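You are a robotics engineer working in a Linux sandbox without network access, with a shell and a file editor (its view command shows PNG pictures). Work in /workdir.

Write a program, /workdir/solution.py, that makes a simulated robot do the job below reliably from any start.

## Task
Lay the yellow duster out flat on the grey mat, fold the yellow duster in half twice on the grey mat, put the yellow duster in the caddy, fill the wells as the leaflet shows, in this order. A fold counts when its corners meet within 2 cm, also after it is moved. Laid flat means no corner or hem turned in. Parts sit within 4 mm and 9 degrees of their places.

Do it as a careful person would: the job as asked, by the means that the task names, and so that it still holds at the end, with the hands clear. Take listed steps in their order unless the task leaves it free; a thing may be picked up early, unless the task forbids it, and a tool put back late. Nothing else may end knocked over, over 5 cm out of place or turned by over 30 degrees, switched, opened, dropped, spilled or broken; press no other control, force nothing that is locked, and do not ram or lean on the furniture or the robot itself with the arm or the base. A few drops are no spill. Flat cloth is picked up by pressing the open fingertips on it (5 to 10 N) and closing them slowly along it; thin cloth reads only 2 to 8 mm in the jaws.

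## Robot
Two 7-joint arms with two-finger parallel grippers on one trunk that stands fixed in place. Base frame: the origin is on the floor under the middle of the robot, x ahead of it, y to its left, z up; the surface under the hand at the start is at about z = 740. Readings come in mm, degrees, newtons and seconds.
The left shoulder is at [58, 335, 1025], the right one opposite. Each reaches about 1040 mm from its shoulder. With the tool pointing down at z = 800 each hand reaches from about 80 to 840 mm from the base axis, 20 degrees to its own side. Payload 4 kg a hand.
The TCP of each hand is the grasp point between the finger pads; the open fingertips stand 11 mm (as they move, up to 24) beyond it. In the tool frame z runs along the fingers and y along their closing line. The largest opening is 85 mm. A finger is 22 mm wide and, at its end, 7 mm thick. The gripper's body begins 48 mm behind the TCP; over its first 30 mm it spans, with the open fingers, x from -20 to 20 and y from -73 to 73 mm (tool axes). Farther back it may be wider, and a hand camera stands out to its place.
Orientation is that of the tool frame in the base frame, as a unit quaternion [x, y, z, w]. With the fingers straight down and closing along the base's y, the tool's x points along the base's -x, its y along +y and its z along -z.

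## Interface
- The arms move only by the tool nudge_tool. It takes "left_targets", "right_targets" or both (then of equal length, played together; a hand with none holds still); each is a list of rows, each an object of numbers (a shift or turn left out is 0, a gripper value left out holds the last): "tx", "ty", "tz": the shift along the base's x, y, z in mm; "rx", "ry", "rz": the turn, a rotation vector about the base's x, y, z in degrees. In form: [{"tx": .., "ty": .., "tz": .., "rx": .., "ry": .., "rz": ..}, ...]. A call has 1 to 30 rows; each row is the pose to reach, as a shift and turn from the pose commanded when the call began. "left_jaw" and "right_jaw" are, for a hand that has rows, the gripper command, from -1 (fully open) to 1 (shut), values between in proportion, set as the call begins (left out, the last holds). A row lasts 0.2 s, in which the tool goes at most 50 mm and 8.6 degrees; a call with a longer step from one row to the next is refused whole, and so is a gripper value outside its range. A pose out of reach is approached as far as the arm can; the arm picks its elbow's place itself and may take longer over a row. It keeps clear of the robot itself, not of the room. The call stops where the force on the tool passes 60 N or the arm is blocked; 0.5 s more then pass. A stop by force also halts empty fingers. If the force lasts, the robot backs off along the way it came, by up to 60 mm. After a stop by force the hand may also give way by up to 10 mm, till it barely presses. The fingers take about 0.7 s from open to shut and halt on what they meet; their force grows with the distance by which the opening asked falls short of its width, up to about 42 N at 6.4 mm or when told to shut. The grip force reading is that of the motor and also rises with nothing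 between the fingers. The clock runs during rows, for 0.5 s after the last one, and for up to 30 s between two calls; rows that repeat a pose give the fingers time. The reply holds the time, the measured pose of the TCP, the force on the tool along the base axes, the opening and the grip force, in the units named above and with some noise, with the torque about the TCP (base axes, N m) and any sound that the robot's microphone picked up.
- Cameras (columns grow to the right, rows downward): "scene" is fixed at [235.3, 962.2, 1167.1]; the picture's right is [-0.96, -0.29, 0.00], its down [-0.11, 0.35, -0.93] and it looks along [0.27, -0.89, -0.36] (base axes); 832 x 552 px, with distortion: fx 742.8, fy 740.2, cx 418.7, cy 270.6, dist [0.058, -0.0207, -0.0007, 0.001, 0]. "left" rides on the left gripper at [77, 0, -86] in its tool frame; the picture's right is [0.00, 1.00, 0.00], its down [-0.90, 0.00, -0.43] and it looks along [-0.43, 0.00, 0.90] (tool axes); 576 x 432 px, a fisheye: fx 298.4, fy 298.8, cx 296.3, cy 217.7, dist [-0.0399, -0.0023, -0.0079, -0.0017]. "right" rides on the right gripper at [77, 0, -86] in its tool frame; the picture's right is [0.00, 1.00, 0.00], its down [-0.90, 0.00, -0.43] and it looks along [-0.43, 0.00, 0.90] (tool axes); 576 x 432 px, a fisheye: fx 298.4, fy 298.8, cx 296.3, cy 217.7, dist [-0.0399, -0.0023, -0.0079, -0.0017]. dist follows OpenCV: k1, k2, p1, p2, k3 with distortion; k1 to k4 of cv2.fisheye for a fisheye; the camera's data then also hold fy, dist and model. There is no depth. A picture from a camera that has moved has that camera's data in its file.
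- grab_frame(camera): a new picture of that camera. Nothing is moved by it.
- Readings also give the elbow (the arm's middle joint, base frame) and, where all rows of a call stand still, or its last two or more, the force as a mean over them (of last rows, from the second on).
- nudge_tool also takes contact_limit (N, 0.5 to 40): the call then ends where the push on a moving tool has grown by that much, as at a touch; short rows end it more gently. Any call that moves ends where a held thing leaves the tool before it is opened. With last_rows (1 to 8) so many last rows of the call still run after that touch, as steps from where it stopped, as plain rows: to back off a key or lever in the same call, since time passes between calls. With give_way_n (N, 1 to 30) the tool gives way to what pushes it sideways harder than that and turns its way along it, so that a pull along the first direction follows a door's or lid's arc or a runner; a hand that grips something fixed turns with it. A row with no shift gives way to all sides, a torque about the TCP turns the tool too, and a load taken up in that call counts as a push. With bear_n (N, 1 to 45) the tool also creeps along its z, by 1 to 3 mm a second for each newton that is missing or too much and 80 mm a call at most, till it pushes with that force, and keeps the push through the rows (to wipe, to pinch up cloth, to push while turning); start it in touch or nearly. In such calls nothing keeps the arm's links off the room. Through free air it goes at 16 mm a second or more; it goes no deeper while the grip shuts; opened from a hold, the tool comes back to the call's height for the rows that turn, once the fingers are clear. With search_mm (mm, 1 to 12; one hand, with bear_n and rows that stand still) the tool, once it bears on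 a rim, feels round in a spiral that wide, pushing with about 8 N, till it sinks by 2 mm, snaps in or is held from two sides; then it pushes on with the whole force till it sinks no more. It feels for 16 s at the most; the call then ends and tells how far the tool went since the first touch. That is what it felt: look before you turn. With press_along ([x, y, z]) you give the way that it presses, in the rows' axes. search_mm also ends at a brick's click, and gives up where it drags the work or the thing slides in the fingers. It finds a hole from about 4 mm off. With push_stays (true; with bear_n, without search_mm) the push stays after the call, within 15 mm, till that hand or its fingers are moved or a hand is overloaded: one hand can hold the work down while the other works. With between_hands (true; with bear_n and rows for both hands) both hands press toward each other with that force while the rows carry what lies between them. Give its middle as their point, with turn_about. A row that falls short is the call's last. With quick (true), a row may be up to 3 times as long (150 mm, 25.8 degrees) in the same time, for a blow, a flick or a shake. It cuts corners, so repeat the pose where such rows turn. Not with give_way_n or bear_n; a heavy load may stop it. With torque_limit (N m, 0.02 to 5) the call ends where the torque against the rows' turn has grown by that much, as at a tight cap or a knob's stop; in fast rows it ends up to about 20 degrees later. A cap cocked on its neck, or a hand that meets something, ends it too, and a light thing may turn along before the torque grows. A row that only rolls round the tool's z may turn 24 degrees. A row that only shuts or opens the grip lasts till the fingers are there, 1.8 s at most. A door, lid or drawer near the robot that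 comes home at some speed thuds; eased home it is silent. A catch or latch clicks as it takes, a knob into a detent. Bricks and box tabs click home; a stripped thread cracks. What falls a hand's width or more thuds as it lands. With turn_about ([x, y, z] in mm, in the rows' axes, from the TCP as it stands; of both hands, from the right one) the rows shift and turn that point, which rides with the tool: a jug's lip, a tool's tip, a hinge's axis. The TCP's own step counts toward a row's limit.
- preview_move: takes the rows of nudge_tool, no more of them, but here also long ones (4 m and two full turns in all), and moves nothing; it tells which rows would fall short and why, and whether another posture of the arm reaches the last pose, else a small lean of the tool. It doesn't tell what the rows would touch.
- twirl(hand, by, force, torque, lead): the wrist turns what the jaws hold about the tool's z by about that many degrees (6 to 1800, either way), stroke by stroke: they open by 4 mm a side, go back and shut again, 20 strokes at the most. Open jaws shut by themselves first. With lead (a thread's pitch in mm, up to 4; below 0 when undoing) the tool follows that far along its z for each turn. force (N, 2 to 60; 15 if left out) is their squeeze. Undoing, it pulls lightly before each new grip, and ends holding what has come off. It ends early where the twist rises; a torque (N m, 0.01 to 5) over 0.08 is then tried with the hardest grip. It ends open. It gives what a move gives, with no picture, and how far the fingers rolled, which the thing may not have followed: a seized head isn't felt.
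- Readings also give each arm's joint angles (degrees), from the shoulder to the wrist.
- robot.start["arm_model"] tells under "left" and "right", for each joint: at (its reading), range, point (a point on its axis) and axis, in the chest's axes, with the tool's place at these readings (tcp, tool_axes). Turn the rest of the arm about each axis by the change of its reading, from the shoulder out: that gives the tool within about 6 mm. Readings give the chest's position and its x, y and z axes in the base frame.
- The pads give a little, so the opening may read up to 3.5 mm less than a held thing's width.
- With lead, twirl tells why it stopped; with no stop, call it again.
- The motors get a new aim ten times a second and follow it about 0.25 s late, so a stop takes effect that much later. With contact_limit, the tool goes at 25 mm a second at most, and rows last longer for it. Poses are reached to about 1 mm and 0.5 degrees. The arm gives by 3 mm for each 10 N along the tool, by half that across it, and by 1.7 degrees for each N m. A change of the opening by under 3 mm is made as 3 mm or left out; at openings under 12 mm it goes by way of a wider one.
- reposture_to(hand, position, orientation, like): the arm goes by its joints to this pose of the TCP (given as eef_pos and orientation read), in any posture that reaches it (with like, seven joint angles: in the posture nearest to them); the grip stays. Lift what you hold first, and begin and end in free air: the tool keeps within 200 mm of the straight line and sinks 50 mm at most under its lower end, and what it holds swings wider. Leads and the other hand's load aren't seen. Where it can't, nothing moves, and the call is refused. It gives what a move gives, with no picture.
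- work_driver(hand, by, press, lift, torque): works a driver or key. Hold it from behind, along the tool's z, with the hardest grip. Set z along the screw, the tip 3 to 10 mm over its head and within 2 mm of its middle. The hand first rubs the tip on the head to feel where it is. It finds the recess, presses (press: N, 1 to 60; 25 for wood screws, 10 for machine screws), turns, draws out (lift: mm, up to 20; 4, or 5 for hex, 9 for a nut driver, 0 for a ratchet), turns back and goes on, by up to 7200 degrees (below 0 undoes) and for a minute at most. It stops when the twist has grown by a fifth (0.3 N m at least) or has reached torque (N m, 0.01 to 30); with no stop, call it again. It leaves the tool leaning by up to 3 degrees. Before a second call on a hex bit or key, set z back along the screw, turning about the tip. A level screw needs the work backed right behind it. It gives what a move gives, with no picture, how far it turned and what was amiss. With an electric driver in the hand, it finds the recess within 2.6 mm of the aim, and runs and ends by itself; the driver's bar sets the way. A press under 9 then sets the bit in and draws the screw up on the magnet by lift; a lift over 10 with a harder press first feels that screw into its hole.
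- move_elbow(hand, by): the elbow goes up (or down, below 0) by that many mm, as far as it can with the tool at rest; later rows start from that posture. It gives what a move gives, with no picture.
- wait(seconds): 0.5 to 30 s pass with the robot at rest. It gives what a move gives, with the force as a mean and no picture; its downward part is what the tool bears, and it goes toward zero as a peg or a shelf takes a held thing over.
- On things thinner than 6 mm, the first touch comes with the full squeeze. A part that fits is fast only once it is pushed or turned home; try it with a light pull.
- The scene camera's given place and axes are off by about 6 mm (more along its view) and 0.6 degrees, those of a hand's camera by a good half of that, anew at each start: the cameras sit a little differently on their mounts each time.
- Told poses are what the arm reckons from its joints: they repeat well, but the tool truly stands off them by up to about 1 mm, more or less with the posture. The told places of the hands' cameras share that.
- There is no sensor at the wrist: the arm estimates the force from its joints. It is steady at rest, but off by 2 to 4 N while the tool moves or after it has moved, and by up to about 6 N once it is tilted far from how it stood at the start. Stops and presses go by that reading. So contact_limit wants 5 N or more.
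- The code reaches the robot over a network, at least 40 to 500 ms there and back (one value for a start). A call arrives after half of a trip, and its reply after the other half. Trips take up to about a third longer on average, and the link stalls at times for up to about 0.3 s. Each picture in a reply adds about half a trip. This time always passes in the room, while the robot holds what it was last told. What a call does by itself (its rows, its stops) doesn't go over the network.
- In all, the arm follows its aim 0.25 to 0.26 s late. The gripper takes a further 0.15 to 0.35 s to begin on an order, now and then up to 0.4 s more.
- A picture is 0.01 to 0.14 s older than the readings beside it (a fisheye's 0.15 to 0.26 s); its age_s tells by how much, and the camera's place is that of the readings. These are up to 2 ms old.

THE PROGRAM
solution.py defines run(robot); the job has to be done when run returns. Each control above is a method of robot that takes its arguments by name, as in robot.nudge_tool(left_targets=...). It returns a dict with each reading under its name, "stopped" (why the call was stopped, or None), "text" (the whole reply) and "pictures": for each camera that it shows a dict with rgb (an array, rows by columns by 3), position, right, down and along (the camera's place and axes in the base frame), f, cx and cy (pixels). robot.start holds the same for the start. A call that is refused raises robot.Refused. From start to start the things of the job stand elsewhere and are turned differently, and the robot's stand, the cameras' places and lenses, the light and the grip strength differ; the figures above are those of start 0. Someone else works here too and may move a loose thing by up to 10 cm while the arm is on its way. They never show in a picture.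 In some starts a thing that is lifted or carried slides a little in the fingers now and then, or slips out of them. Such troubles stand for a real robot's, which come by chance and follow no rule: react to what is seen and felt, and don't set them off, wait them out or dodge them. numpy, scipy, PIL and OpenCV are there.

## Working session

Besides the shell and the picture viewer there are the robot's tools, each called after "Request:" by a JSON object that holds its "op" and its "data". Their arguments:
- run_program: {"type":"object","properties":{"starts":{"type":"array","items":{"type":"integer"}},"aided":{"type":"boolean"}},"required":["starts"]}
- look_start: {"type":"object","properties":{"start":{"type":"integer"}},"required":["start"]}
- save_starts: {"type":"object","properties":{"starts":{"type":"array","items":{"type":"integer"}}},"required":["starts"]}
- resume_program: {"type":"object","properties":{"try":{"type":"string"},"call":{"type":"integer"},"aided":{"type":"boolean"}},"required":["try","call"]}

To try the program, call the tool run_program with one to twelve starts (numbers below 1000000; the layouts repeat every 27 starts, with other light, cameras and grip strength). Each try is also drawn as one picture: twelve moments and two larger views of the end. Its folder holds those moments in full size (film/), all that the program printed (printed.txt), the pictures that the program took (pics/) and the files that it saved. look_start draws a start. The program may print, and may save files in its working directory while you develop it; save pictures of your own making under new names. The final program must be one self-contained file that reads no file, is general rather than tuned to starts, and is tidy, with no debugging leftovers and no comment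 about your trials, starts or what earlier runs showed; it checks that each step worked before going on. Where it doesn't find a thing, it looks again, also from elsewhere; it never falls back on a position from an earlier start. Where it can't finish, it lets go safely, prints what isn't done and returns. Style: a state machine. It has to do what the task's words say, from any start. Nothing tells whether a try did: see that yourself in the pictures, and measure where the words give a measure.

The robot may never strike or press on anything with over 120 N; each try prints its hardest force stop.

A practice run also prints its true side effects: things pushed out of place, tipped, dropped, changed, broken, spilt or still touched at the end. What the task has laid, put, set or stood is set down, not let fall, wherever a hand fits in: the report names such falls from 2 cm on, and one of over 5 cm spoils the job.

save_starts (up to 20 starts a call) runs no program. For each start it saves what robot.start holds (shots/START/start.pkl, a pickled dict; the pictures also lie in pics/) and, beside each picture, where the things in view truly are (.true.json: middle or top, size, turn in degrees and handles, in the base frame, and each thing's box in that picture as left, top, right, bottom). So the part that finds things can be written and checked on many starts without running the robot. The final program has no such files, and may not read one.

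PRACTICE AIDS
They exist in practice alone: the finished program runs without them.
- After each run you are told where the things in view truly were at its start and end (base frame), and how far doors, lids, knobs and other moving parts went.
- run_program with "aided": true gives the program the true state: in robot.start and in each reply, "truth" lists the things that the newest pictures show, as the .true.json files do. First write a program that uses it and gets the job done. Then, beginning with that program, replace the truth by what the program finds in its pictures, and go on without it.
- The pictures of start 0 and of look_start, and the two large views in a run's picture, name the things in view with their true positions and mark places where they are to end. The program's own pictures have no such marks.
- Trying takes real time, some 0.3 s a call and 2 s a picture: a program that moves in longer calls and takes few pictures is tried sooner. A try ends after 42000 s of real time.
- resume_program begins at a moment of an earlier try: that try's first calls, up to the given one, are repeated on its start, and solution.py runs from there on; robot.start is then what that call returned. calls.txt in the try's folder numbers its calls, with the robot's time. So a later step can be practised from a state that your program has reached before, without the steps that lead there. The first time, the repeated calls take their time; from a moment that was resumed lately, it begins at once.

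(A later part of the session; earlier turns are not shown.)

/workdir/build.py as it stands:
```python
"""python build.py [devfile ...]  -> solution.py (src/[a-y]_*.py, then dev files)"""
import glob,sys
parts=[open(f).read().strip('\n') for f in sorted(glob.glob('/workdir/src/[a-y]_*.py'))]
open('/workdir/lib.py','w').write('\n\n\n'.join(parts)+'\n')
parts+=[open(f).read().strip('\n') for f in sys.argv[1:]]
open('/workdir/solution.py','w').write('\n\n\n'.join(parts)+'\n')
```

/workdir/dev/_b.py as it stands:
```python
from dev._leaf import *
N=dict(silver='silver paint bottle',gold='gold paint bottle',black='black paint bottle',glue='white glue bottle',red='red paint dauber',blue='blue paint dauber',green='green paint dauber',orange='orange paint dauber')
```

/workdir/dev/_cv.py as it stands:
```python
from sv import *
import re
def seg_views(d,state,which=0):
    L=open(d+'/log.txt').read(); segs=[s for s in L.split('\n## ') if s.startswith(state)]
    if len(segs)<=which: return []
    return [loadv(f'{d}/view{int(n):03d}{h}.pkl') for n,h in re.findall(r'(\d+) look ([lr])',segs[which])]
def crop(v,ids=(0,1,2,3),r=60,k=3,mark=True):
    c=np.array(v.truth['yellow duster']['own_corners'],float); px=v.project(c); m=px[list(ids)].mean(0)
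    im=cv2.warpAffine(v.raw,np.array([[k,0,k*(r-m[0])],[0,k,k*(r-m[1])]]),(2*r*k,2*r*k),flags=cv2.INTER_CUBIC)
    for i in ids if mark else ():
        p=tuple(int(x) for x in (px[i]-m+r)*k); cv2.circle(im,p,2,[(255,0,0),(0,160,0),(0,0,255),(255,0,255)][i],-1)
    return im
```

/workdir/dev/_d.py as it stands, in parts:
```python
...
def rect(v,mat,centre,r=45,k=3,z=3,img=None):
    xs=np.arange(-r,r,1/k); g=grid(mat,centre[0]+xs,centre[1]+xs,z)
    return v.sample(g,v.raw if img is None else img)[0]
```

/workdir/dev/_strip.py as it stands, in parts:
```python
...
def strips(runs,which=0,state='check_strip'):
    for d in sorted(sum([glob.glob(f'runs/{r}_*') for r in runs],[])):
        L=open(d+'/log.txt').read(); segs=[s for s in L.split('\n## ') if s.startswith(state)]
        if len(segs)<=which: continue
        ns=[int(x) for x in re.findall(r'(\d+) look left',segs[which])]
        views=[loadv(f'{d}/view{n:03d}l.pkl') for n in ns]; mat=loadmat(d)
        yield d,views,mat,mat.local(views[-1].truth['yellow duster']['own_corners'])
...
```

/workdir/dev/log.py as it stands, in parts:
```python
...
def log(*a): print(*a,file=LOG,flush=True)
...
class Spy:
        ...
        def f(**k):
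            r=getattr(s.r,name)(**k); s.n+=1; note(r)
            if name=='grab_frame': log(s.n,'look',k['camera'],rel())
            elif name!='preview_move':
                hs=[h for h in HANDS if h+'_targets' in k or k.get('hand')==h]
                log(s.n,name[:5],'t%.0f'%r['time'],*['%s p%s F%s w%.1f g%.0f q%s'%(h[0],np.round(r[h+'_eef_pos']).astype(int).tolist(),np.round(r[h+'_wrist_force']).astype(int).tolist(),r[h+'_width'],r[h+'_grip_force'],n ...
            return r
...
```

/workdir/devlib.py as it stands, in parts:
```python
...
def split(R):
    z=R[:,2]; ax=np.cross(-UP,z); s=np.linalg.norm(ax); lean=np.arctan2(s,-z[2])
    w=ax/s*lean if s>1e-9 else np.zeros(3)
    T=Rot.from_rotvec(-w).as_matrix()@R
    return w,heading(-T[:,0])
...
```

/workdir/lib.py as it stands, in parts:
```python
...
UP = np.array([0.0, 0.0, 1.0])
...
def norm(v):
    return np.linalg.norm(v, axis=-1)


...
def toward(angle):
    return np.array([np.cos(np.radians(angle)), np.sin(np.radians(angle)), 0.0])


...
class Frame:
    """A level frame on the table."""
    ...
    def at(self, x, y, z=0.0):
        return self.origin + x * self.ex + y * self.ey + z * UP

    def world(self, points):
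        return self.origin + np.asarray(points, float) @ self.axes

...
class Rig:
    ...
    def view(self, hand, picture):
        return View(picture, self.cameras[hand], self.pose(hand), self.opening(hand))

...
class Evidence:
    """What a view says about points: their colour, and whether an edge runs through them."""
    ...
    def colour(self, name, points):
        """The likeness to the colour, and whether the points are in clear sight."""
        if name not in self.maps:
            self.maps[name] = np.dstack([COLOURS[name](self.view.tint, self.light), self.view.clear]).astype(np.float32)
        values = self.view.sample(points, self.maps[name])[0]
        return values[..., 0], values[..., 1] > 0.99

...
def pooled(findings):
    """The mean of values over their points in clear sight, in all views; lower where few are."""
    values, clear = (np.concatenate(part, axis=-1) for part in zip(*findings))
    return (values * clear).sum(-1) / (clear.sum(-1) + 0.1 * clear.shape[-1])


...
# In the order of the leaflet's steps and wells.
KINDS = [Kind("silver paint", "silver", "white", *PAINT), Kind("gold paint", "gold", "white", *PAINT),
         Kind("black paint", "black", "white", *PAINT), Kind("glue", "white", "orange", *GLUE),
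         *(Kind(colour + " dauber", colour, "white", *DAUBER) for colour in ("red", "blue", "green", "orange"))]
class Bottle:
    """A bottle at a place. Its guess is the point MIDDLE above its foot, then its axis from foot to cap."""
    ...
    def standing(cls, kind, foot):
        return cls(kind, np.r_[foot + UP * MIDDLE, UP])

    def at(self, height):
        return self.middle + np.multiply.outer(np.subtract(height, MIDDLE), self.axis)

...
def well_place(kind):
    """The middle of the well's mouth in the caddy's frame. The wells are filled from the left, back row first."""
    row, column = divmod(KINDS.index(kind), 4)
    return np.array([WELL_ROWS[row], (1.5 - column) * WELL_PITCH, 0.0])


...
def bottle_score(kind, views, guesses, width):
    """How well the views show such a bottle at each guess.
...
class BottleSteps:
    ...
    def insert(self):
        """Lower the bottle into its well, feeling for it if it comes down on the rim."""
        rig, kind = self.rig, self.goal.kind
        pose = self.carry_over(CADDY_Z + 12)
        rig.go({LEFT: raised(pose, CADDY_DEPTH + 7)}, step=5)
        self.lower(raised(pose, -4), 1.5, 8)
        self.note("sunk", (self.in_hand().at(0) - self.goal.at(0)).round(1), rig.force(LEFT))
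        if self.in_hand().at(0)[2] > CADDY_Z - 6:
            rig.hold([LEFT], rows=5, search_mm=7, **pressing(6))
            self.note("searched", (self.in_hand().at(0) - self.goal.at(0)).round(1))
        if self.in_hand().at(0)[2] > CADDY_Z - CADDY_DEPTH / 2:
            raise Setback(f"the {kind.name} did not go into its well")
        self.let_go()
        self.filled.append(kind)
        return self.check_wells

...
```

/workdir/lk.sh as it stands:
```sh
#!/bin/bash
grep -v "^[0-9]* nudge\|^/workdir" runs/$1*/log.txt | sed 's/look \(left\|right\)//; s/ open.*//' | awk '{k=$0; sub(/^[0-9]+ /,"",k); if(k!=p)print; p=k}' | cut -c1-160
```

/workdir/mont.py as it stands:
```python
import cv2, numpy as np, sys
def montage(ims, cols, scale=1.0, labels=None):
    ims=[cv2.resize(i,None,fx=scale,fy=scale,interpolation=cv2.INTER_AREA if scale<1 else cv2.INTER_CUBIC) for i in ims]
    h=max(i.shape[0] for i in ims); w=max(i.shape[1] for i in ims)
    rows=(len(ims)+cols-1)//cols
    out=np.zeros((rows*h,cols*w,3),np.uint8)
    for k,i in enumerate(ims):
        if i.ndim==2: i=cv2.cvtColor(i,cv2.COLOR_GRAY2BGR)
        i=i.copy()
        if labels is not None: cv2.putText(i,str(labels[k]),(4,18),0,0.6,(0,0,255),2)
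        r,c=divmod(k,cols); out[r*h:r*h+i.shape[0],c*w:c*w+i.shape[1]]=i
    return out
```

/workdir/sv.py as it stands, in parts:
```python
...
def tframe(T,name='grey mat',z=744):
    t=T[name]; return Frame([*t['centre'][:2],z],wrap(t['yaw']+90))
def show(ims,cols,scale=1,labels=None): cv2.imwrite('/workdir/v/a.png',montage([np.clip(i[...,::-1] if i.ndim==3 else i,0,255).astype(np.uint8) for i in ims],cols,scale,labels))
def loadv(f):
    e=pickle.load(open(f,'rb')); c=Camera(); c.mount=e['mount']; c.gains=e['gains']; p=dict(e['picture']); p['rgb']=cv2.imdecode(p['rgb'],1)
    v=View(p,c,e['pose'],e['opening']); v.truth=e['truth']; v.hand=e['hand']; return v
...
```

```bash
cd /workdir && for s in 399 402 406 407 408 409; do echo "== $s"; grep -n -B9 -A2 '^!! \(fetch a move\|insert\)' runs/103_start$s/log.txt | grep -v '^--' | sed 's/ q\[.*\]//; s/stopped in row/row/; s/the commanded.*//' | cut -c1-150; done
```

```text
== 399
381-299 nudge t634 l p[568, 540, 770] F[-1, 0, 2] w28.9 g0  
382-300 nudge t636 l p[568, 540, 770] F[-1, 0, 2] w21.6 g21  
383-#> grip 21.6 21.3
384-301 nudge t638 l p[567, 540, 910] F[0, 0, 2] w21.6 g21  
385-## insert 301 red[569, 523, 891, 90, 0]
386-302 nudge t643 l p[617, 338, 910] F[-1, 2, 2] w15.6 g0 row 18 (left hand): the held thing left the tool; 
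387-303 nudge t644 l p[618, 338, 970] F[-1, 2, 2] w15.6 g0  
388-304 repos t652 l p[627, 298, 970] F[-1, 2, 3] w15.6 g0  
389-305 nudge t653 l p[628, 299, 828] F[0, 2, 2] w15.6 g0  
390:!! insert the hand does not hold the red dauber
391-## recover_bottle 305 red[550, 339, 751, 90, 0]
392-306 nudge t655 l p[627, 298, 910] F[-2, 0, 2] w15.6 g0  
== 402
263-210 nudge t427 l p[577, 581, 901] F[0, -1, 1] w85.1 g0  
264-211 look left 
265-#> seen 0.25 [-1.04 -0.16 -0.23  0.    0.    0.  ]
266-212 nudge t430 l p[595, 593, 880] F[1, -1, 1] w37.6 g0  
267-213 nudge t431 l p[595, 592, 858] F[0, -1, 2] w37.6 g0  
268-214 nudge t434 l p[596, 593, 805] F[0, 0, 1] w37.6 g0  
269-215 nudge t436 l p[596, 593, 806] F[0, 0, 1] w29.6 g32  
270-#> grip 29.6 32.1
271-216 nudge t438 l p[596, 593, 896] F[0, -1, 0] w20.3 g0 row 7 (left hand): the held thing left the tool; 
272:!! fetch a move was stopped: row 7 (left hand): the held thing left the tool; 
273-## recover_bottle 216 gol[595, 648, 768, 78, 0]
274-217 nudge t439 l p[597, 594, 911] F[-1, 0, 1] w23.2 g0  
430-318 nudge t661 l p[436, 677, 868] F[0, -1, 0] w85.1 g0  
431-319 look left 
432-#> seen 0.47 [-0.24  0.12 -0.72  0.01  0.    0.  ]
433-320 nudge t664 l p[452, 650, 880] F[-1, -1, 0] w29.6 g0  
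434-321 nudge t665 l p[451, 650, 794] F[0, -1, 1] w29.6 g0  
435-322 nudge t667 l p[452, 651, 767] F[-1, 0, 1] w29.6 g0  
436-323 nudge t669 l p[452, 651, 767] F[0, 0, 1] w21.6 g32  
437-#> grip 21.6 32.2
438-324 nudge t670 l p[452, 651, 828] F[0, -1, 0] w15.7 g0 row 5 (left hand): the held thing left the tool; 
439:!! fetch a move was stopped: row 5 (left hand): the held thing left the tool; 
440-## recover_bottle 324 
441-325 nudge t672 l p[452, 651, 910] F[0, 0, 0] w15.7 g0  
== 406
341-263 nudge t526 l p[374, 408, 888] F[1, -1, -1] w85.1 g0  
342-264 look left 
343-#> seen 0.45 [ 0.5  -0.64  0.71 -0.01  0.01  0.02]
344-265 nudge t529 l p[366, 433, 880] F[-1, -1, 0] w28.8 g0  
345-266 nudge t530 l p[365, 432, 827] F[0, 2, -1] w28.8 g0  
346-267 nudge t533 l p[365, 433, 792] F[-1, 0, 0] w28.8 g0  
347-268 nudge t535 l p[365, 433, 792] F[-2, 1, -2] w21.6 g33  
348-#> grip 21.6 32.8
349-269 nudge t537 l p[365, 433, 907] F[-1, 1, -1] w15.7 g0 row 9 (left hand): the held thing left the tool; 
350:!! fetch a move was stopped: row 9 (left hand): the held thing left the tool; 
351-## recover_bottle 269 red[363, 393, 768, 119, 0]
352-270 nudge t538 l p[365, 432, 910] F[-2, 0, -2] w15.7 g0  
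== 407
287-225 nudge t466 l p[501, 443, 900] F[-2, 2, 0] w85.3 g0  
288-226 look left 
289-#> seen 0.37 [-0.05 -0.21 -0.32  0.    0.    0.  ]
290-227 nudge t468 l p[520, 455, 880] F[1, 1, -1] w37.3 g0  
291-228 nudge t470 l p[520, 455, 858] F[-2, 1, 0] w37.3 g0  
292-229 nudge t473 l p[520, 454, 805] F[0, 1, 1] w37.3 g0  
293-230 nudge t475 l p[520, 454, 805] F[-1, 2, 0] w29.7 g16  
294-#> grip 29.7 15.9
295-231 nudge t477 l p[520, 454, 872] F[-1, 1, 0] w22.7 g0 row 6 (left hand): the held thing left the tool; 
296:!! fetch a move was stopped: row 6 (left hand): the held thing left the tool; 
297-## recover_bottle 231 
298-232 nudge t479 l p[520, 454, 910] F[-1, 2, 0] w22.7 g0  
== 408
461-359 nudge t692 l p[462, -53, 880] F[1, 0, -1] w28.7 g0  
462-## fetch 359 red[457, -52, 755, 90, 0]
463-#> red dauber 40 75 False 0 [558.2 341.7 774.    0.    0.    1. ] -45 7
464-360 nudge t698 l p[452, -113, 910] F[2, 1, 1] w85.0 g0  
465-361 nudge t698 l p[452, -113, 910] F[2, 1, 1] w85.0 g0  
466-362 nudge t699 l p[451, -112, 970] F[1, -1, 1] w85.0 g0  
467-363 repos t701 l p[451, -118, 970] F[1, 0, 0] w85.0 g0  
468-364 nudge t702 l p[451, -117, 934] F[1, -1, 2] w85.0 g0  
469-365 nudge t703 l p[451, -117, 935] F[0, -1, 2] w85.0 g0  
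470:!! fetch a move was stopped: out of reach
471-## recover_bottle 365 
472-366 nudge t704 l p[451, -117, 935] F[0, -1, 2] w85.0 g0  
590-449 nudge t880 l p[431, -50, 768] F[1, -2, 3] w28.7 g0  
591-450 nudge t882 l p[431, -50, 768] F[1, -2, 2] w21.7 g18  
592-#> grip 21.7 17.7
593-451 nudge t884 l p[430, -50, 911] F[2, -3, -2] w21.7 g18  
594-## insert 451 gre[455, -52, 897, 90, 0]
595-452 nudge t886 l p[482, 67, 910] F[2, -1, 2] w14.7 g0 row 9 (left hand): the held thing left the tool; 
596-453 nudge t888 l p[482, 68, 970] F[3, -1, 0] w14.7 g0  
597-454 repos t895 l p[556, 237, 970] F[1, -1, 1] w14.7 g0  
598-455 nudge t897 l p[555, 238, 836] F[3, -1, 2] w14.7 g0  
599:!! insert the hand does not hold the green dauber
600-## recover_bottle 455 gre[395, 122, 755, 90, 0]
601-456 nudge t899 l p[555, 238, 910] F[1, -2, 1] w14.7 g0  
== 409
320-257 nudge t569 l p[722, 514, 808] F[-1, 4, 2] w36.7 g0  
321-258 nudge t571 l p[722, 514, 809] F[-1, 1, 2] w29.7 g18  
322-#> grip 29.7 17.7
323-259 nudge t573 l p[722, 513, 910] F[0, 0, 2] w29.7 g18  
324-## insert 259 gol[724, 511, 885, 0, 0]
325-260 nudge t576 l p[732, 447, 910] F[0, 1, 2] w23.5 g0 row 11 (left hand): the held thing left the tool; 
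326-261 nudge t578 l p[732, 448, 970] F[-2, 2, 0] w23.5 g0  
327-262 repos t587 l p[756, 290, 970] F[0, 3, 0] w23.5 g0  
328-263 nudge t589 l p[757, 290, 845] F[-1, 2, 1] w23.5 g0  
329:!! insert the hand does not hold the gold paint
330-## recover_bottle 263 gol[860, 461, 755, 90, 0]
331-264 nudge t591 l p[757, 290, 910] F[-1, 2, 0] w23.5 g0  
489-368 nudge t857 l p[507, 435, 901] F[2, 4, 2] w85.3 g0  
490-369 look left 
491-#> seen 0.36 [-0.99 -0.01 -0.02  0.    0.    0.  ]
492-370 nudge t860 l p[525, 447, 879] F[0, 3, 1] w28.9 g0  
493-371 nudge t862 l p[526, 446, 845] F[0, 2, 3] w28.9 g0  
494-372 nudge t865 l p[525, 446, 800] F[-1, 2, 2] w28.9 g0  
495-373 nudge t866 l p[525, 446, 800] F[-1, 2, 2] w21.6 g18  
496-#> grip 21.6 17.8
497-374 nudge t869 l p[525, 446, 910] F[-1, 1, 1] w14.9 g0 row 8 (left hand): the held thing left the tool; 
498:!! fetch a move was stopped: row 8 (left hand): the held thing left the tool; 
499-## recover_bottle 374 blu[534, 446, 778, 18, 0]
500-375 nudge t870 l p[525, 446, 910] F[-1, 1, 1] w14.9 g0  
```

```bash
cd /workdir && ./f3.sh 102 2>/dev/null | cut -c1-150; grep -h "#> lost" runs/10[23]_*/log.txt | awk '{print $4,$5}' | tr '\n' ';'; echo; for s in 399 400 401 402 403 404 405 406 407 408 409 410; do echo -n "$s: "; awk '/^## fold_twice/{f=1} /#> grip/{if(f){print w; w=""; f=0}} f&&/ r p/{match($0,/w[0-9.]+ g[0-9]+/); w=w" "substr($0,RSTART,RLENGTH)}' runs/103_start$s/log.txt | sed 's/w38.[0-9] g0//g'; done; sed -n 455,475p runs/103_start408/log.txt | cut -c1-220
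```

```text
387 38 82 18 66 |  -7,-10   0, -7 w4.2 |   2, -8   2, -5   1,  3 z 9 =13 |   2,-10   1, -8  -1, -2 z 8 =11 |   3, -7   2, -2   0,  3 z10 =13
388 46 82 18 66 |  -6,-14   0, -5 w4.2 |   3,-14  -3, -5  -1, 10 z10 =26 |   2,-18  -5,-12  -1,  2 z 9 =22 |   5,-10   1, -5   4,  6 z 9 =17
389 38 104 30 66 |  -8,-11   1, -8 w5.2 |   0,-13   1,-13  -1, -6 z 6 =13 |   0,-13   1,-14  -2,-11 z 6 =14 |   3, -9   4, -4   0,  1 z10 =14
390 46 104 30 66 |  -7,-16   0, -4 w3.5 |   4,-13   2,-13   4,  0 z 8 =14 |   4,-14   2,-18   5, -7 z 7 =18 |   4,-10   2, -7   6,  4 z 9 =16
391 38 82 18 76 |  -6,-14  -1, -7 w3.5 |   7, -9   0,-14   2,  0 z12 =18 |   7,-12   0,-18   1, -6 z10 =18 |   6, -6   2, -7   2,  5 z12 =16
392 46 82 18 76 |  -3,-10  -2, -6 w3.1 |   8, -3  -2, -2  -1, 12 z13 =21 |   8, -3  -3, -8   0,  5 z10 =16 |  10, -3   4, -2  21, 27 z 8 =35
393 38 104 30 76 |  -5,-14   1, -4 w3.7 |   3, -8   2, -9   1, -2 z10 =11 |   3, -9   2,-10   1, -6 z 9 =10 |   4, -6   2, -1   1,  3 z11 =13
394 46 104 30 76 |  -3,-11   0, -6 w3.6 |   9, -4   4, -4   5,  5 z11 =14 |   9, -4   3, -8   5, -2 z 8 =10 |   9, -4   4,  0   6,  8 z11 =15
395 38 82 18 90 lay_flat the left hand does not hold the duster
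396 46 82 18 90 |  -6,-11   0, -8 w2.7 |   4, -5   0,  1  -3,  5 z 8 =14 |   4, -5   0,  0  -4,  1 z 9 =12 |   6, -3   2,  4  -2,  3 z 9 =12
397 38 104 30 90 |  -4,-12  -2, -6 w4.4 |   1, -9   0,-11   2, -5 z 9 =11 |   2,-11   1,-14   0,-10 z10 =14 |   3, -8   1, -3   0,  0 z12 =14
398 46 104 30 90 |  -7, -9  -2, -4 w3.2 |  12, -2  -3,-10   1,  4 z12 =18 |  12, -3  -4,-14   0, -2 z 7 =19 |  12, -4  -1, -7   3,  4 z 8 =13
1.9 1.9;1.9 1.9;2.0 2.0;2.1 2.1;2.0 2.0;2.0 2.0;2.1 2.1;2.1 2.1;2.0 1.5;2.0 2.0;2.0 2.0;0.0 2.1;2.1 2.1;1.9 1.9;1.9 1.5;1.6 1.9;2.0 2.0;2.0 2.0;1.9 1.9;2.0 2.0;1.9 1.9;1.8 2.1;1.9 1.9;2.0 2.0;
399:     w29.9 g0 w22.1 g0 w16.9 g0 w9.9 g0 w3.6 g22 w3.6 g22 w3.6 g22
400:    w38.4 g1 w31.7 g1 w25.9 g0 w19.2 g0 w13.1 g0 w6.4 g20 w6.4 g21 w6.4 g20 w6.4 g20
401:     w32.6 g0 w23.7 g0 w18.5 g0 w12.9 g0 w3.0 g6 w3.0 g7 w3.0 g7 w5.5 g0 w2.2 g44
    w31.8 g2 w24.1 g0 w18.1 g0 w12.9 g3 w9.6 g42 w9.6 g42 w9.6 g42 w9.6 g42
402:    w38.1 g1 w32.3 g0 w22.4 g1 w17.6 g0 w11.5 g0 w3.5 g42 w3.5 g42 w3.5 g42
403:    w38.5 g1 w32.8 g0 w21.6 g0 w17.6 g0 w12.1 g0 w3.5 g33 w3.5 g34 w3.5 g34 w3.5 g34
404:    w38.4 g2 w32.0 g1 w21.9 g0 w18.4 g0 w12.1 g0 w4.8 g10 w4.8 g9 w4.4 g9 w4.4 g9 w5.6 g2 w3.6 g32
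405:  w37.9 g0 w37.9 g0 w37.9 g0 w32.4 g1 w25.6 g0 w17.2 g0 w11.5 g0 w3.6 g44 w3.6 g44 w3.6 g44
406:    w38.1 g1 w30.0 g1 w23.2 g0 w17.1 g0 w12.9 g0 w8.4 g24 w2.8 g4 w2.8 g5 w2.8 g4 w5.6 g0 w2.5 g34
407:     w32.1 g0 w25.1 g0 w19.2 g0 w8.4 g0 w4.1 g27 w4.1 g27 w4.1 g27
408:    w38.5 g1 w31.8 g1 w24.1 g0 w17.8 g0 w12.2 g0 w2.1 g30 w2.1 g30 w2.1 g30
   w38.5 g2 w32.9 g1 w22.8 g1 w17.8 g0 w11.9 g0 w3.5 g6 w3.5 g6 w3.1 g4 w4.5 g0 w2.4 g30
409:    w38.1 g1 w31.6 g0 w25.7 g0 w18.9 g0 w12.7 g0 w4.9 g15 w4.9 g15 w4.9 g15 w4.9 g15
410:    w38.3 g1 w32.7 g1 w24.1 g0 w16.8 g1 w11.6 g2 w4.0 g7 w4.0 g8 w4.0 g8 w4.0 g8 w5.0 g2 w3.3 g28
354 nudge t682 l p[461, -52, 781] F[1, 0, 0] w21.7 g18 q[40, 58, 3, 65, -12, 70, -29]  
355 nudge t685 l p[462, -52, 776] F[1, -2, 2] w21.7 g17 q[40, 58, 3, 66, -12, 70, -29] stopped in row 9 (left hand): the force on the tool changed by as much as was asked; the commanded pose now lies on the row's line, a
356 nudge t686 l p[461, -52, 775] F[1, -2, 2] w21.7 g17 q[40, 58, 3, 66, -12, 70, -29] stopped in row 6 (left hand): the force on the tool changed by as much as was asked; the commanded pose now lies on the row's line, a
357 nudge t688 l p[461, -52, 774] F[0, -1, 2] w21.7 g18 q[40, 58, 3, 66, -12, 69, -29] stopped in row 5 (left hand): the force on the tool changed by as much as was asked; the commanded pose now lies on the row's line, a
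#> down [-0.4 -0.1  1. ] [ 0.5 -1.3  2.1]
358 nudge t690 l p[462, -52, 774] F[1, -1, 2] w28.7 g0 q[40, 58, 3, 66, -12, 69, -28]  
359 nudge t692 l p[462, -53, 880] F[1, 0, -1] w28.7 g0 q[40, 50, 3, 61, -11, 81, -31]  
## fetch 359 red[457, -52, 755, 90, 0]
#> red dauber 40 75 False 0 [558.2 341.7 774.    0.    0.    1. ] -45 7
360 nudge t698 l p[452, -113, 910] F[2, 1, 1] w85.0 g0 q[51, 60, -21, 40, 33, 100, 108]  
361 nudge t698 l p[452, -113, 910] F[2, 1, 1] w85.0 g0 q[51, 60, -21, 40, 33, 100, 108]  
362 nudge t699 l p[451, -112, 970] F[1, -1, 1] w85.0 g0 q[52, 58, -20, 32, 33, 108, 112]  
363 repos t701 l p[451, -118, 970] F[1, 0, 0] w85.0 g0 q[58, 59, -1, 29, 21, 109, 129]  
364 nudge t702 l p[451, -117, 934] F[1, -1, 2] w85.0 g0 q[58, 60, -2, 35, 20, 103, 127]  
365 nudge t703 l p[451, -117, 935] F[0, -1, 2] w85.0 g0 q[58, 60, -2, 35, 20, 103, 127]  
!! fetch a move was stopped: out of reach
## recover_bottle 365 
366 nudge t704 l p[451, -117, 935] F[0, -1, 2] w85.0 g0 q[58, 60, -2, 35, 20, 103, 127]  
## find_bottles 366 
367 nudge t708 l p[490, 258, 1003] F[0, -1, 2] w85.0 g0 q[25, 20, 22, 92, -8, 70, 69]  
368 look left 
```

```bash
cd /workdir && for s in 399 400 401 402 403 404 405 406 407 408 409 410; do echo -n "$s: "; grep -E '^#> strip|^## check_strip|^## fold_twice' runs/103_start$s/log.txt | python -c "
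import sys,re,numpy as np
for l in sys.stdin:
    m=re.search(r'(\[\[.*\]\]) top',l)
    if l.startswith('## check_strip'): c=np.array(eval(m[1])); print('T',*(c[1]-c[2])[:2],'r',*(c[0]-c[3])[:2],end=' ')
    elif l.startswith('#>'): print('S',*l.split()[2:],end=' | ')
    else: print('FOLD',end=' ')
print()" | cut -c1-260; done; cat sv.py | head -40; cat dev/_d.py
```

```text
399: T 32 -25 r 5 -34 S 28 -26 6 | T -6 -5 r 0 -11 S 0 -9 1 | T -6 -7 r -6 -14 S 0 -10 -1 | FOLD 
400: T 0 -8 r 1 -15 S 2 -13 1 | T -3 -6 r -7 -14 S -1 -10 -1 | FOLD 
401: T 8 -9 r 7 -12 S 6 -12 6 | T 2 -9 r -3 -11 S 1 -12 -3 | FOLD T 3 -1 r 12 -2 S 28 7 6 | T -26 -16 r -3 -12 S -73 -52 -2 | T 51 13 r -10 23 S 4 0 -8 | T 46 9 r -11 22 S 4 0 -10 | T 42 7 r -11 22 S 4 0 -13 | T 37 4 r -11 21 S 4 0 -28 | FOLD T -17 -78 r -11 20 T -
402: T 22 -17 r 4 -16 S 22 -17 6 | T -4 -9 r -5 -5 S 0 -10 -3 | FOLD 
403: T 4 -8 r 5 -12 S 1 -11 6 | T 2 -9 r -6 -14 S 0 -14 -1 | FOLD 
404: T 18 -19 r 1 -16 S 17 -19 2 | T -3 -7 r -1 -2 S 1 -9 -1 | FOLD 
405: T 9 -9 r 4 -14 S 0 -1 3 | T 13 -20 r -6 -23 S 14 -20 -1 | T -5 -8 r -9 -11 S 0 -10 -9 | FOLD 
406: T 6 -10 r 4 -13 S 6 -9 0 | T 0 -11 r -1 -13 S 1 -10 -1 | FOLD 
407: T 8 -10 r 5 -17 S 8 -12 6 | T 0 -10 r -6 -16 S 0 -13 -1 | FOLD 
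408: T 29 -20 r 7 -22 S 28 -19 6 | T -3 -10 r -2 -6 S 0 -12 0 | T -6 -7 r -4 -7 S 0 -9 -2 | FOLD T -16 -2 r 1 -2 S 4 0 2 | T -6 -12 r -8 -14 S 0 -12 0 | T -4 -12 r -13 -14 S 1 -12 -1 | FOLD 
409: T 3 -2 r 4 -9 S 0 -4 6 | T 5 -10 r -9 -18 S 5 -15 -8 | T -1 -4 r -5 -11 S -1 -9 -4 | FOLD 
410: T 24 -18 r 2 -18 S 0 -1 2 | T 24 -27 r -6 -27 S 22 -27 -5 | T -4 -4 r -1 -4 S 0 -8 -2 | FOLD 
import glob,pickle,cv2,numpy as np
from lib import *
from mont import montage
np.set_printoptions(precision=2,suppress=True,linewidth=170)
def surveys(): return sorted(glob.glob('/workdir/runs/*/survey.pkl'),key=lambda f:int(f.split('start')[1].split('/')[0])%27)
def load(f):
    d=pickle.load(open(f,'rb')); mounts={h:Camera() for h in HANDS}; views=[]
    for e in d['log']:
        p=dict(e['picture']); p['rgb']=cv2.imdecode(p['rgb'],1)
        v=View(p,mounts[e['hand']],e['pose'],e['opening']); v.tag=e['tag']; v.hand=e['hand']; views.append(v)
    for h in HANDS: mounts[h].balance([v for v in views if v.hand==h])
    return int(f.split('start')[1].split('/')[0]),views,d['truth'],mounts
def tframe(T,name='grey mat',z=744):
    t=T[name]; return Frame([*t['centre'][:2],z],wrap(t['yaw']+90))
def show(ims,cols,scale=1,labels=None): cv2.imwrite('/workdir/v/a.png',montage([np.clip(i[...,::-1] if i.ndim==3 else i,0,255).astype(np.uint8) for i in ims],cols,scale,labels))
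def loadv(f):
    e=pickle.load(open(f,'rb')); c=Camera(); c.mount=e['mount']; c.gains=e['gains']; p=dict(e['picture']); p['rgb']=cv2.imdecode(p['rgb'],1)
    v=View(p,c,e['pose'],e['opening']); v.truth=e['truth']; v.hand=e['hand']; return v
def loadmat(d):
    s=pickle.load(open(d+'/state.pkl','rb')); return Frame(*s['mat'])
exec(open('dev/_cv.py').read())
def ridge(v):
    g=cv2.GaussianBlur(np.float32(v.raw[...,:2]).mean(-1),(0,0),0.6)
    return 1-(g+8)/(cv2.morphologyEx(g,cv2.MORPH_CLOSE,np.ones((5,5),np.uint8))+8)
def strip_views():
    out=[]
    for d in sorted(glob.glob('runs/097_*')+glob.glob('runs/102_*')):
        vs=seg_views(d,'check_strip')
        vs=[v for v in vs if v.pose[1][2,2]>-0.9]
        if vs: mat=loadmat(d)
        out+=[(d[5:8]+d[-4:],mat,v) for v in vs]
    return out
def rect(v,mat,centre,r=45,k=3,z=3,img=None):
    xs=np.arange(-r,r,1/k); g=grid(mat,centre[0]+xs,centre[1]+xs,z)
    return v.sample(g,v.raw if img is None else img)[0]
```

```bash
cd /workdir && cat dev/_cv.py | head -20; python - <<'E'
from sv import *
exec(open('dev/_d.py').read())
ims=[];lab=[]
for s in (399,400,403,404,405,406,409,410):
    d=f'runs/103_start{s}'; L=open(d+'/log.txt').read()
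    import re
    n=int(re.search(r'## check_stowed (\d+)',L)[1])
    fs=[f for f in sorted(glob.glob(d+'/view*l.pkl')) if int(f[-8:-5])>n]
    v=loadv(fs[0]); cad=tframe(v.truth,'caddy',770)
    im=rect(v,Frame(cad.at(-49,0,-24),cad.yaw),(0,0),r=115,k=1.6,z=8)[::-1,::-1]; ims.append(im); lab.append(str(s))
show(ims,4,1,lab)
E
grep -n "^## fold_twice" runs/103_start40[168]/log.txt | cut -c1-70
```

```text
from sv import *
import re
def seg_views(d,state,which=0):
    L=open(d+'/log.txt').read(); segs=[s for s in L.split('\n## ') if s.startswith(state)]
    if len(segs)<=which: return []
    return [loadv(f'{d}/view{int(n):03d}{h}.pkl') for n,h in re.findall(r'(\d+) look ([lr])',segs[which])]
def crop(v,ids=(0,1,2,3),r=60,k=3,mark=True):
    c=np.array(v.truth['yellow duster']['own_corners'],float); px=v.project(c); m=px[list(ids)].mean(0)
    im=cv2.warpAffine(v.raw,np.array([[k,0,k*(r-m[0])],[0,k,k*(r-m[1])]]),(2*r*k,2*r*k),flags=cv2.INTER_CUBIC)
    for i in ids if mark else ():
        p=tuple(int(x) for x in (px[i]-m+r)*k); cv2.circle(im,p,2,[(255,0,0),(0,160,0),(0,0,255),(255,0,255)][i],-1)
    return im
runs/103_start401/log.txt:134:## fold_twice 113 [[-6, -163, 1], [0, 13
runs/103_start401/log.txt:263:## fold_twice 226 [[-14, -132, 2], [28, 
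runs/103_start406/log.txt:140:## fold_twice 119 [[2, -161, 2], [0, 139
runs/103_start408/log.txt:147:## fold_twice 124 [[-3, -150, 3], [-20, 
runs/103_start408/log.txt:218:## fold_twice 185 [[-13, -157, 1], [-20,
```

View /workdir/v/a.png

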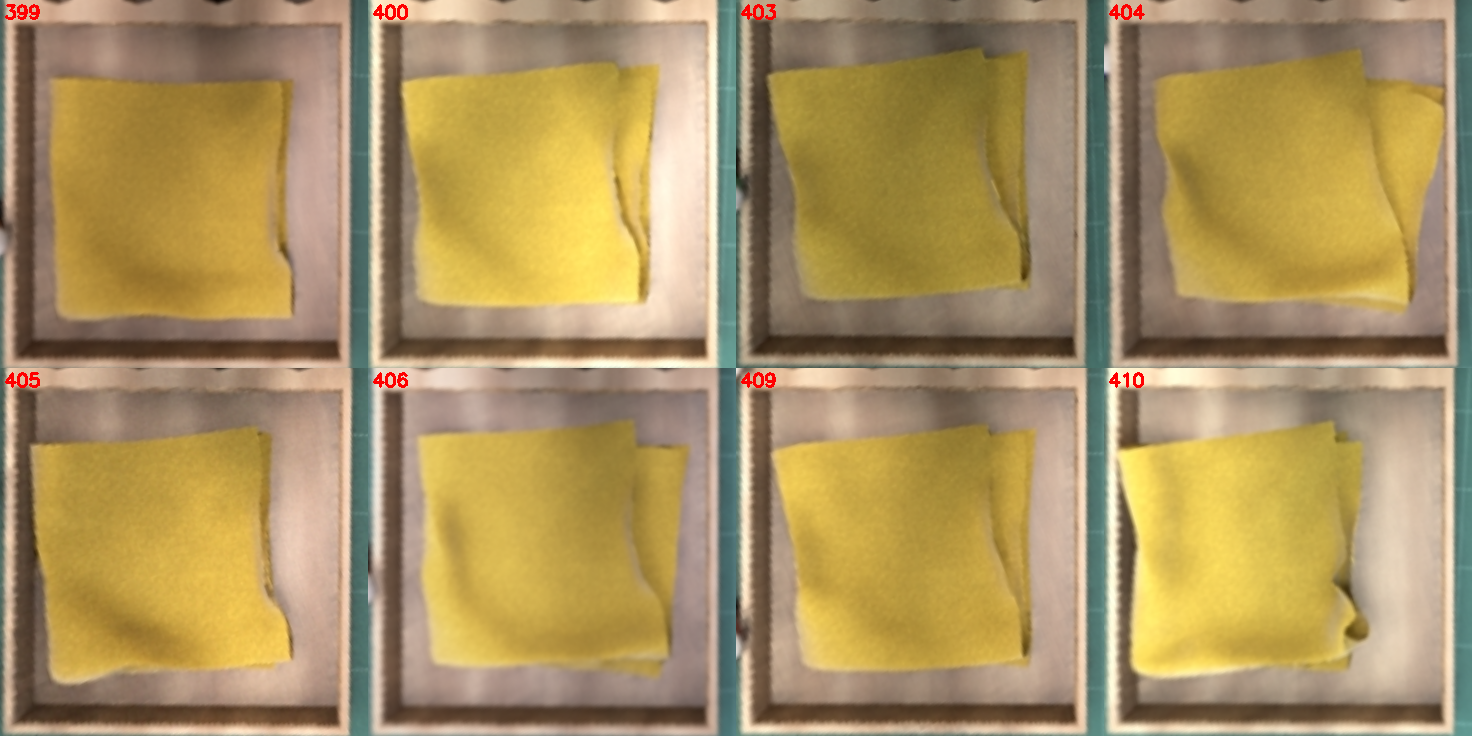

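```bash
cd /workdir && python build.py && python - <<'E'
from sv import *
import re
NAME={'silver paint':'silver paint bottle','gold paint':'gold paint bottle','black paint':'black paint bottle','glue':'white glue bottle'}
def tn(k): return NAME.get(k.name,k.name.replace(' dauber',' paint dauber'))
res={k.name:([],[]) for k in KINDS}; sl=[]
for d in sorted(glob.glob('runs/103_*')):
    L=open(d+'/log.txt').read()
    for n,name,g in re.findall(r'#> inhand (\d+) (.*?) (\[.*\])',L):
        v=loadv(f'{d}/view{int(n):03d}l.pkl'); k=next(k for k in KINDS if k.name==name); b=Bottle(k,eval(g)); t=v.truth[tn(k)]
        e=np.array(t['centre'])-b.at(k.height/2); sl.append((d[-3:],name,e.round(1),round(t['tilt']-np.degrees(np.arccos(b.axis[2])),1)))
    for seg in L.split('\n## '):
        if not seg.startswith('check_wells'): continue
        n=int(re.search(r'(\d+) look',seg)[1]); v=loadv(f'{d}/view{n:03d}l.pkl'); ev=Evidence(v); cad=tframe(v.truth,'caddy',770)
        for k in KINDS:
            b=Bottle.standing(k,cad.world(well_place(k)-UP*24)); t=v.truth.get(tn(k)); inside=t is not None and norm(np.array(t['centre'])-b.at(k.height/2))<4
            g=b.guess+np.array([[x,y,0,0,0,0] for x in (-2,0,2) for y in (-2,0,2)])
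            res[k.name][inside*1].append(bottle_score(k,[ev],g,0.8).max())
for k,(a,b) in res.items(): print(k,'empty',np.round(np.percentile(a,[50,90,100]),2) if a else '', 'seated',np.round(np.percentile(b,[0,10,50]),2))
print(len(sl)); [print(*s) for s in sl if norm(s[2])>2.5 or abs(s[3])>3]
show([v.raw],1)
E
```

```text
silver paint empty  seated [0.16 0.19 0.21]
gold paint empty [0.   0.01 0.02] seated [0.2  0.23 0.3 ]
black paint empty [0.03 0.03 0.04] seated [0.17 0.19 0.24]
glue empty [0.06 0.07 0.07] seated [0.46 0.5  0.53]
red dauber empty [0. 0. 0.] seated [0.21 0.22 0.27]
blue dauber empty [0. 0. 0.] seated [0.08 0.13 0.19]
green dauber empty [0. 0. 0.] seated [0.03 0.06 0.16]
orange dauber empty [0.   0.02 0.02] seated [0.47 0.48 0.52]
89
399 blue dauber [2.2 0.2 1.2] 0.2
402 gold paint [1.5 0.6 2.5] 7.1
402 gold paint [ 1.1  2.3 -1.3] 4.0
402 black paint [-1.   1.5 -4.9] 0.0
402 red dauber [ 0.9  0.7 -2.3] 1.0
402 green dauber [ 1.2  1.  -4.1] 0.0
403 gold paint [  0.2  -0.4 -11.6] 9.1
403 orange dauber [-0.5  0.6 -2.6] 0.0
405 green dauber [-0.   0.5 -3.6] 0.0
407 silver paint [ 1.5 -0.2  2.3] 1.0
407 gold paint [ 1.3 -2.3  3.8] 1.0
407 glue [ 0.4 -0.1 -3.1] 0.0
407 red dauber [ 1.8  0.6 -2.7] 0.6
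407 red dauber [-0.9 -2.1 -2.7] 0.0
407 orange dauber [ 0.5 -0.2 -1.6] -3.2
407 orange dauber [ 1.  -2.3  2.1] 0.0
408 silver paint [ 0.9 -0.1  4.3] 0.0
408 red dauber [1.3 0.5 0. ] -7.0
408 red dauber [ 0.1  0.6 -3.3] 1.0
408 blue dauber [-2.6  0.4 -0.1] 1.0
408 orange dauber [ 0.2  1.4 -3.6] 1.0
409 silver paint [-0.3  0.4 -3.5] -0.8
409 green dauber [ 2.   2.4 -1.9] 3.0
```

View /workdir/v/a.png

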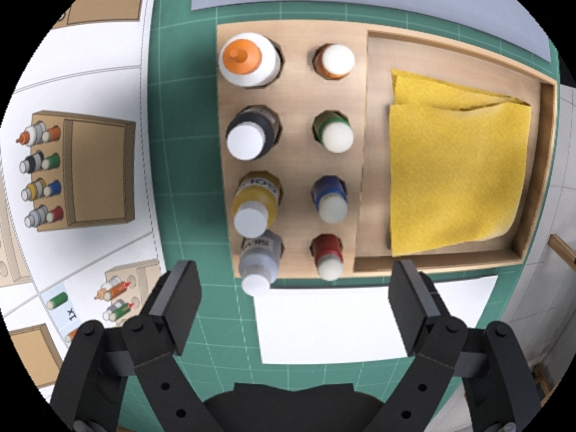

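```bash
cd /workdir && python - <<'E'
from sv import *
import re
NAME={'silver paint':'silver paint bottle','gold paint':'gold paint bottle','black paint':'black paint bottle','glue':'white glue bottle'}
def tn(k): return NAME.get(k.name,k.name.replace(' dauber',' paint dauber'))
res={k.name:([],[]) for k in KINDS}
def cap_score(bottle,view):
    ways=np.array([toward(a) for a in range(0,360,30)])
    return pooled([view.colour(bottle.kind.cap,bottle.at(bottle.kind.rim)+ways*5)])
for d in sorted(glob.glob('runs/103_*')+glob.glob('runs/087_*')+glob.glob('runs/086_*')):
    L=open(d+'/log.txt').read()
    for seg in L.split('\n## '):
        if not seg.startswith('check_wells'): continue
        n=int(re.search(r'(\d+) look',seg)[1]); v=loadv(f'{d}/view{n:03d}l.pkl'); ev=Evidence(v); cad=tframe(v.truth,'caddy',770)
        for k in KINDS:
            b=Bottle.standing(k,cad.world(well_place(k)-UP*24)); t=v.truth.get(tn(k)); inside=t is not None and norm(np.array(t['centre'])-b.at(k.height/2))<4
            res[k.name][inside*1].append(cap_score(b,ev))
for k,(a,b) in res.items(): print(k,'empty',np.round(np.percentile(a,[50,90,100]),2) if a else '', 'seated',np.round(np.percentile(b,[0,3,10,50]),2),len(b))
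E
```

```text
silver paint empty  seated [0.54 0.6  0.68 0.75] 179
gold paint empty [0.03 0.04 0.06] seated [0.51 0.52 0.56 0.69] 155
black paint empty [0.02 0.03 0.05] seated [0.69 0.71 0.74 0.82] 131
glue empty [0.23 0.27 0.31] seated [0.85 0.87 0.88 0.89] 107
red dauber empty [0.07 0.11 0.15] seated [0.74 0.84 0.85 0.88] 83
blue dauber empty [0.04 0.05 0.06] seated [0.82 0.83 0.85 0.87] 61
green dauber empty [0.09 0.15 0.18] seated [0.7  0.82 0.85 0.89] 40
orange dauber empty [0.12 0.16 0.18] seated [0.54 0.63 0.8  0.89] 20
```

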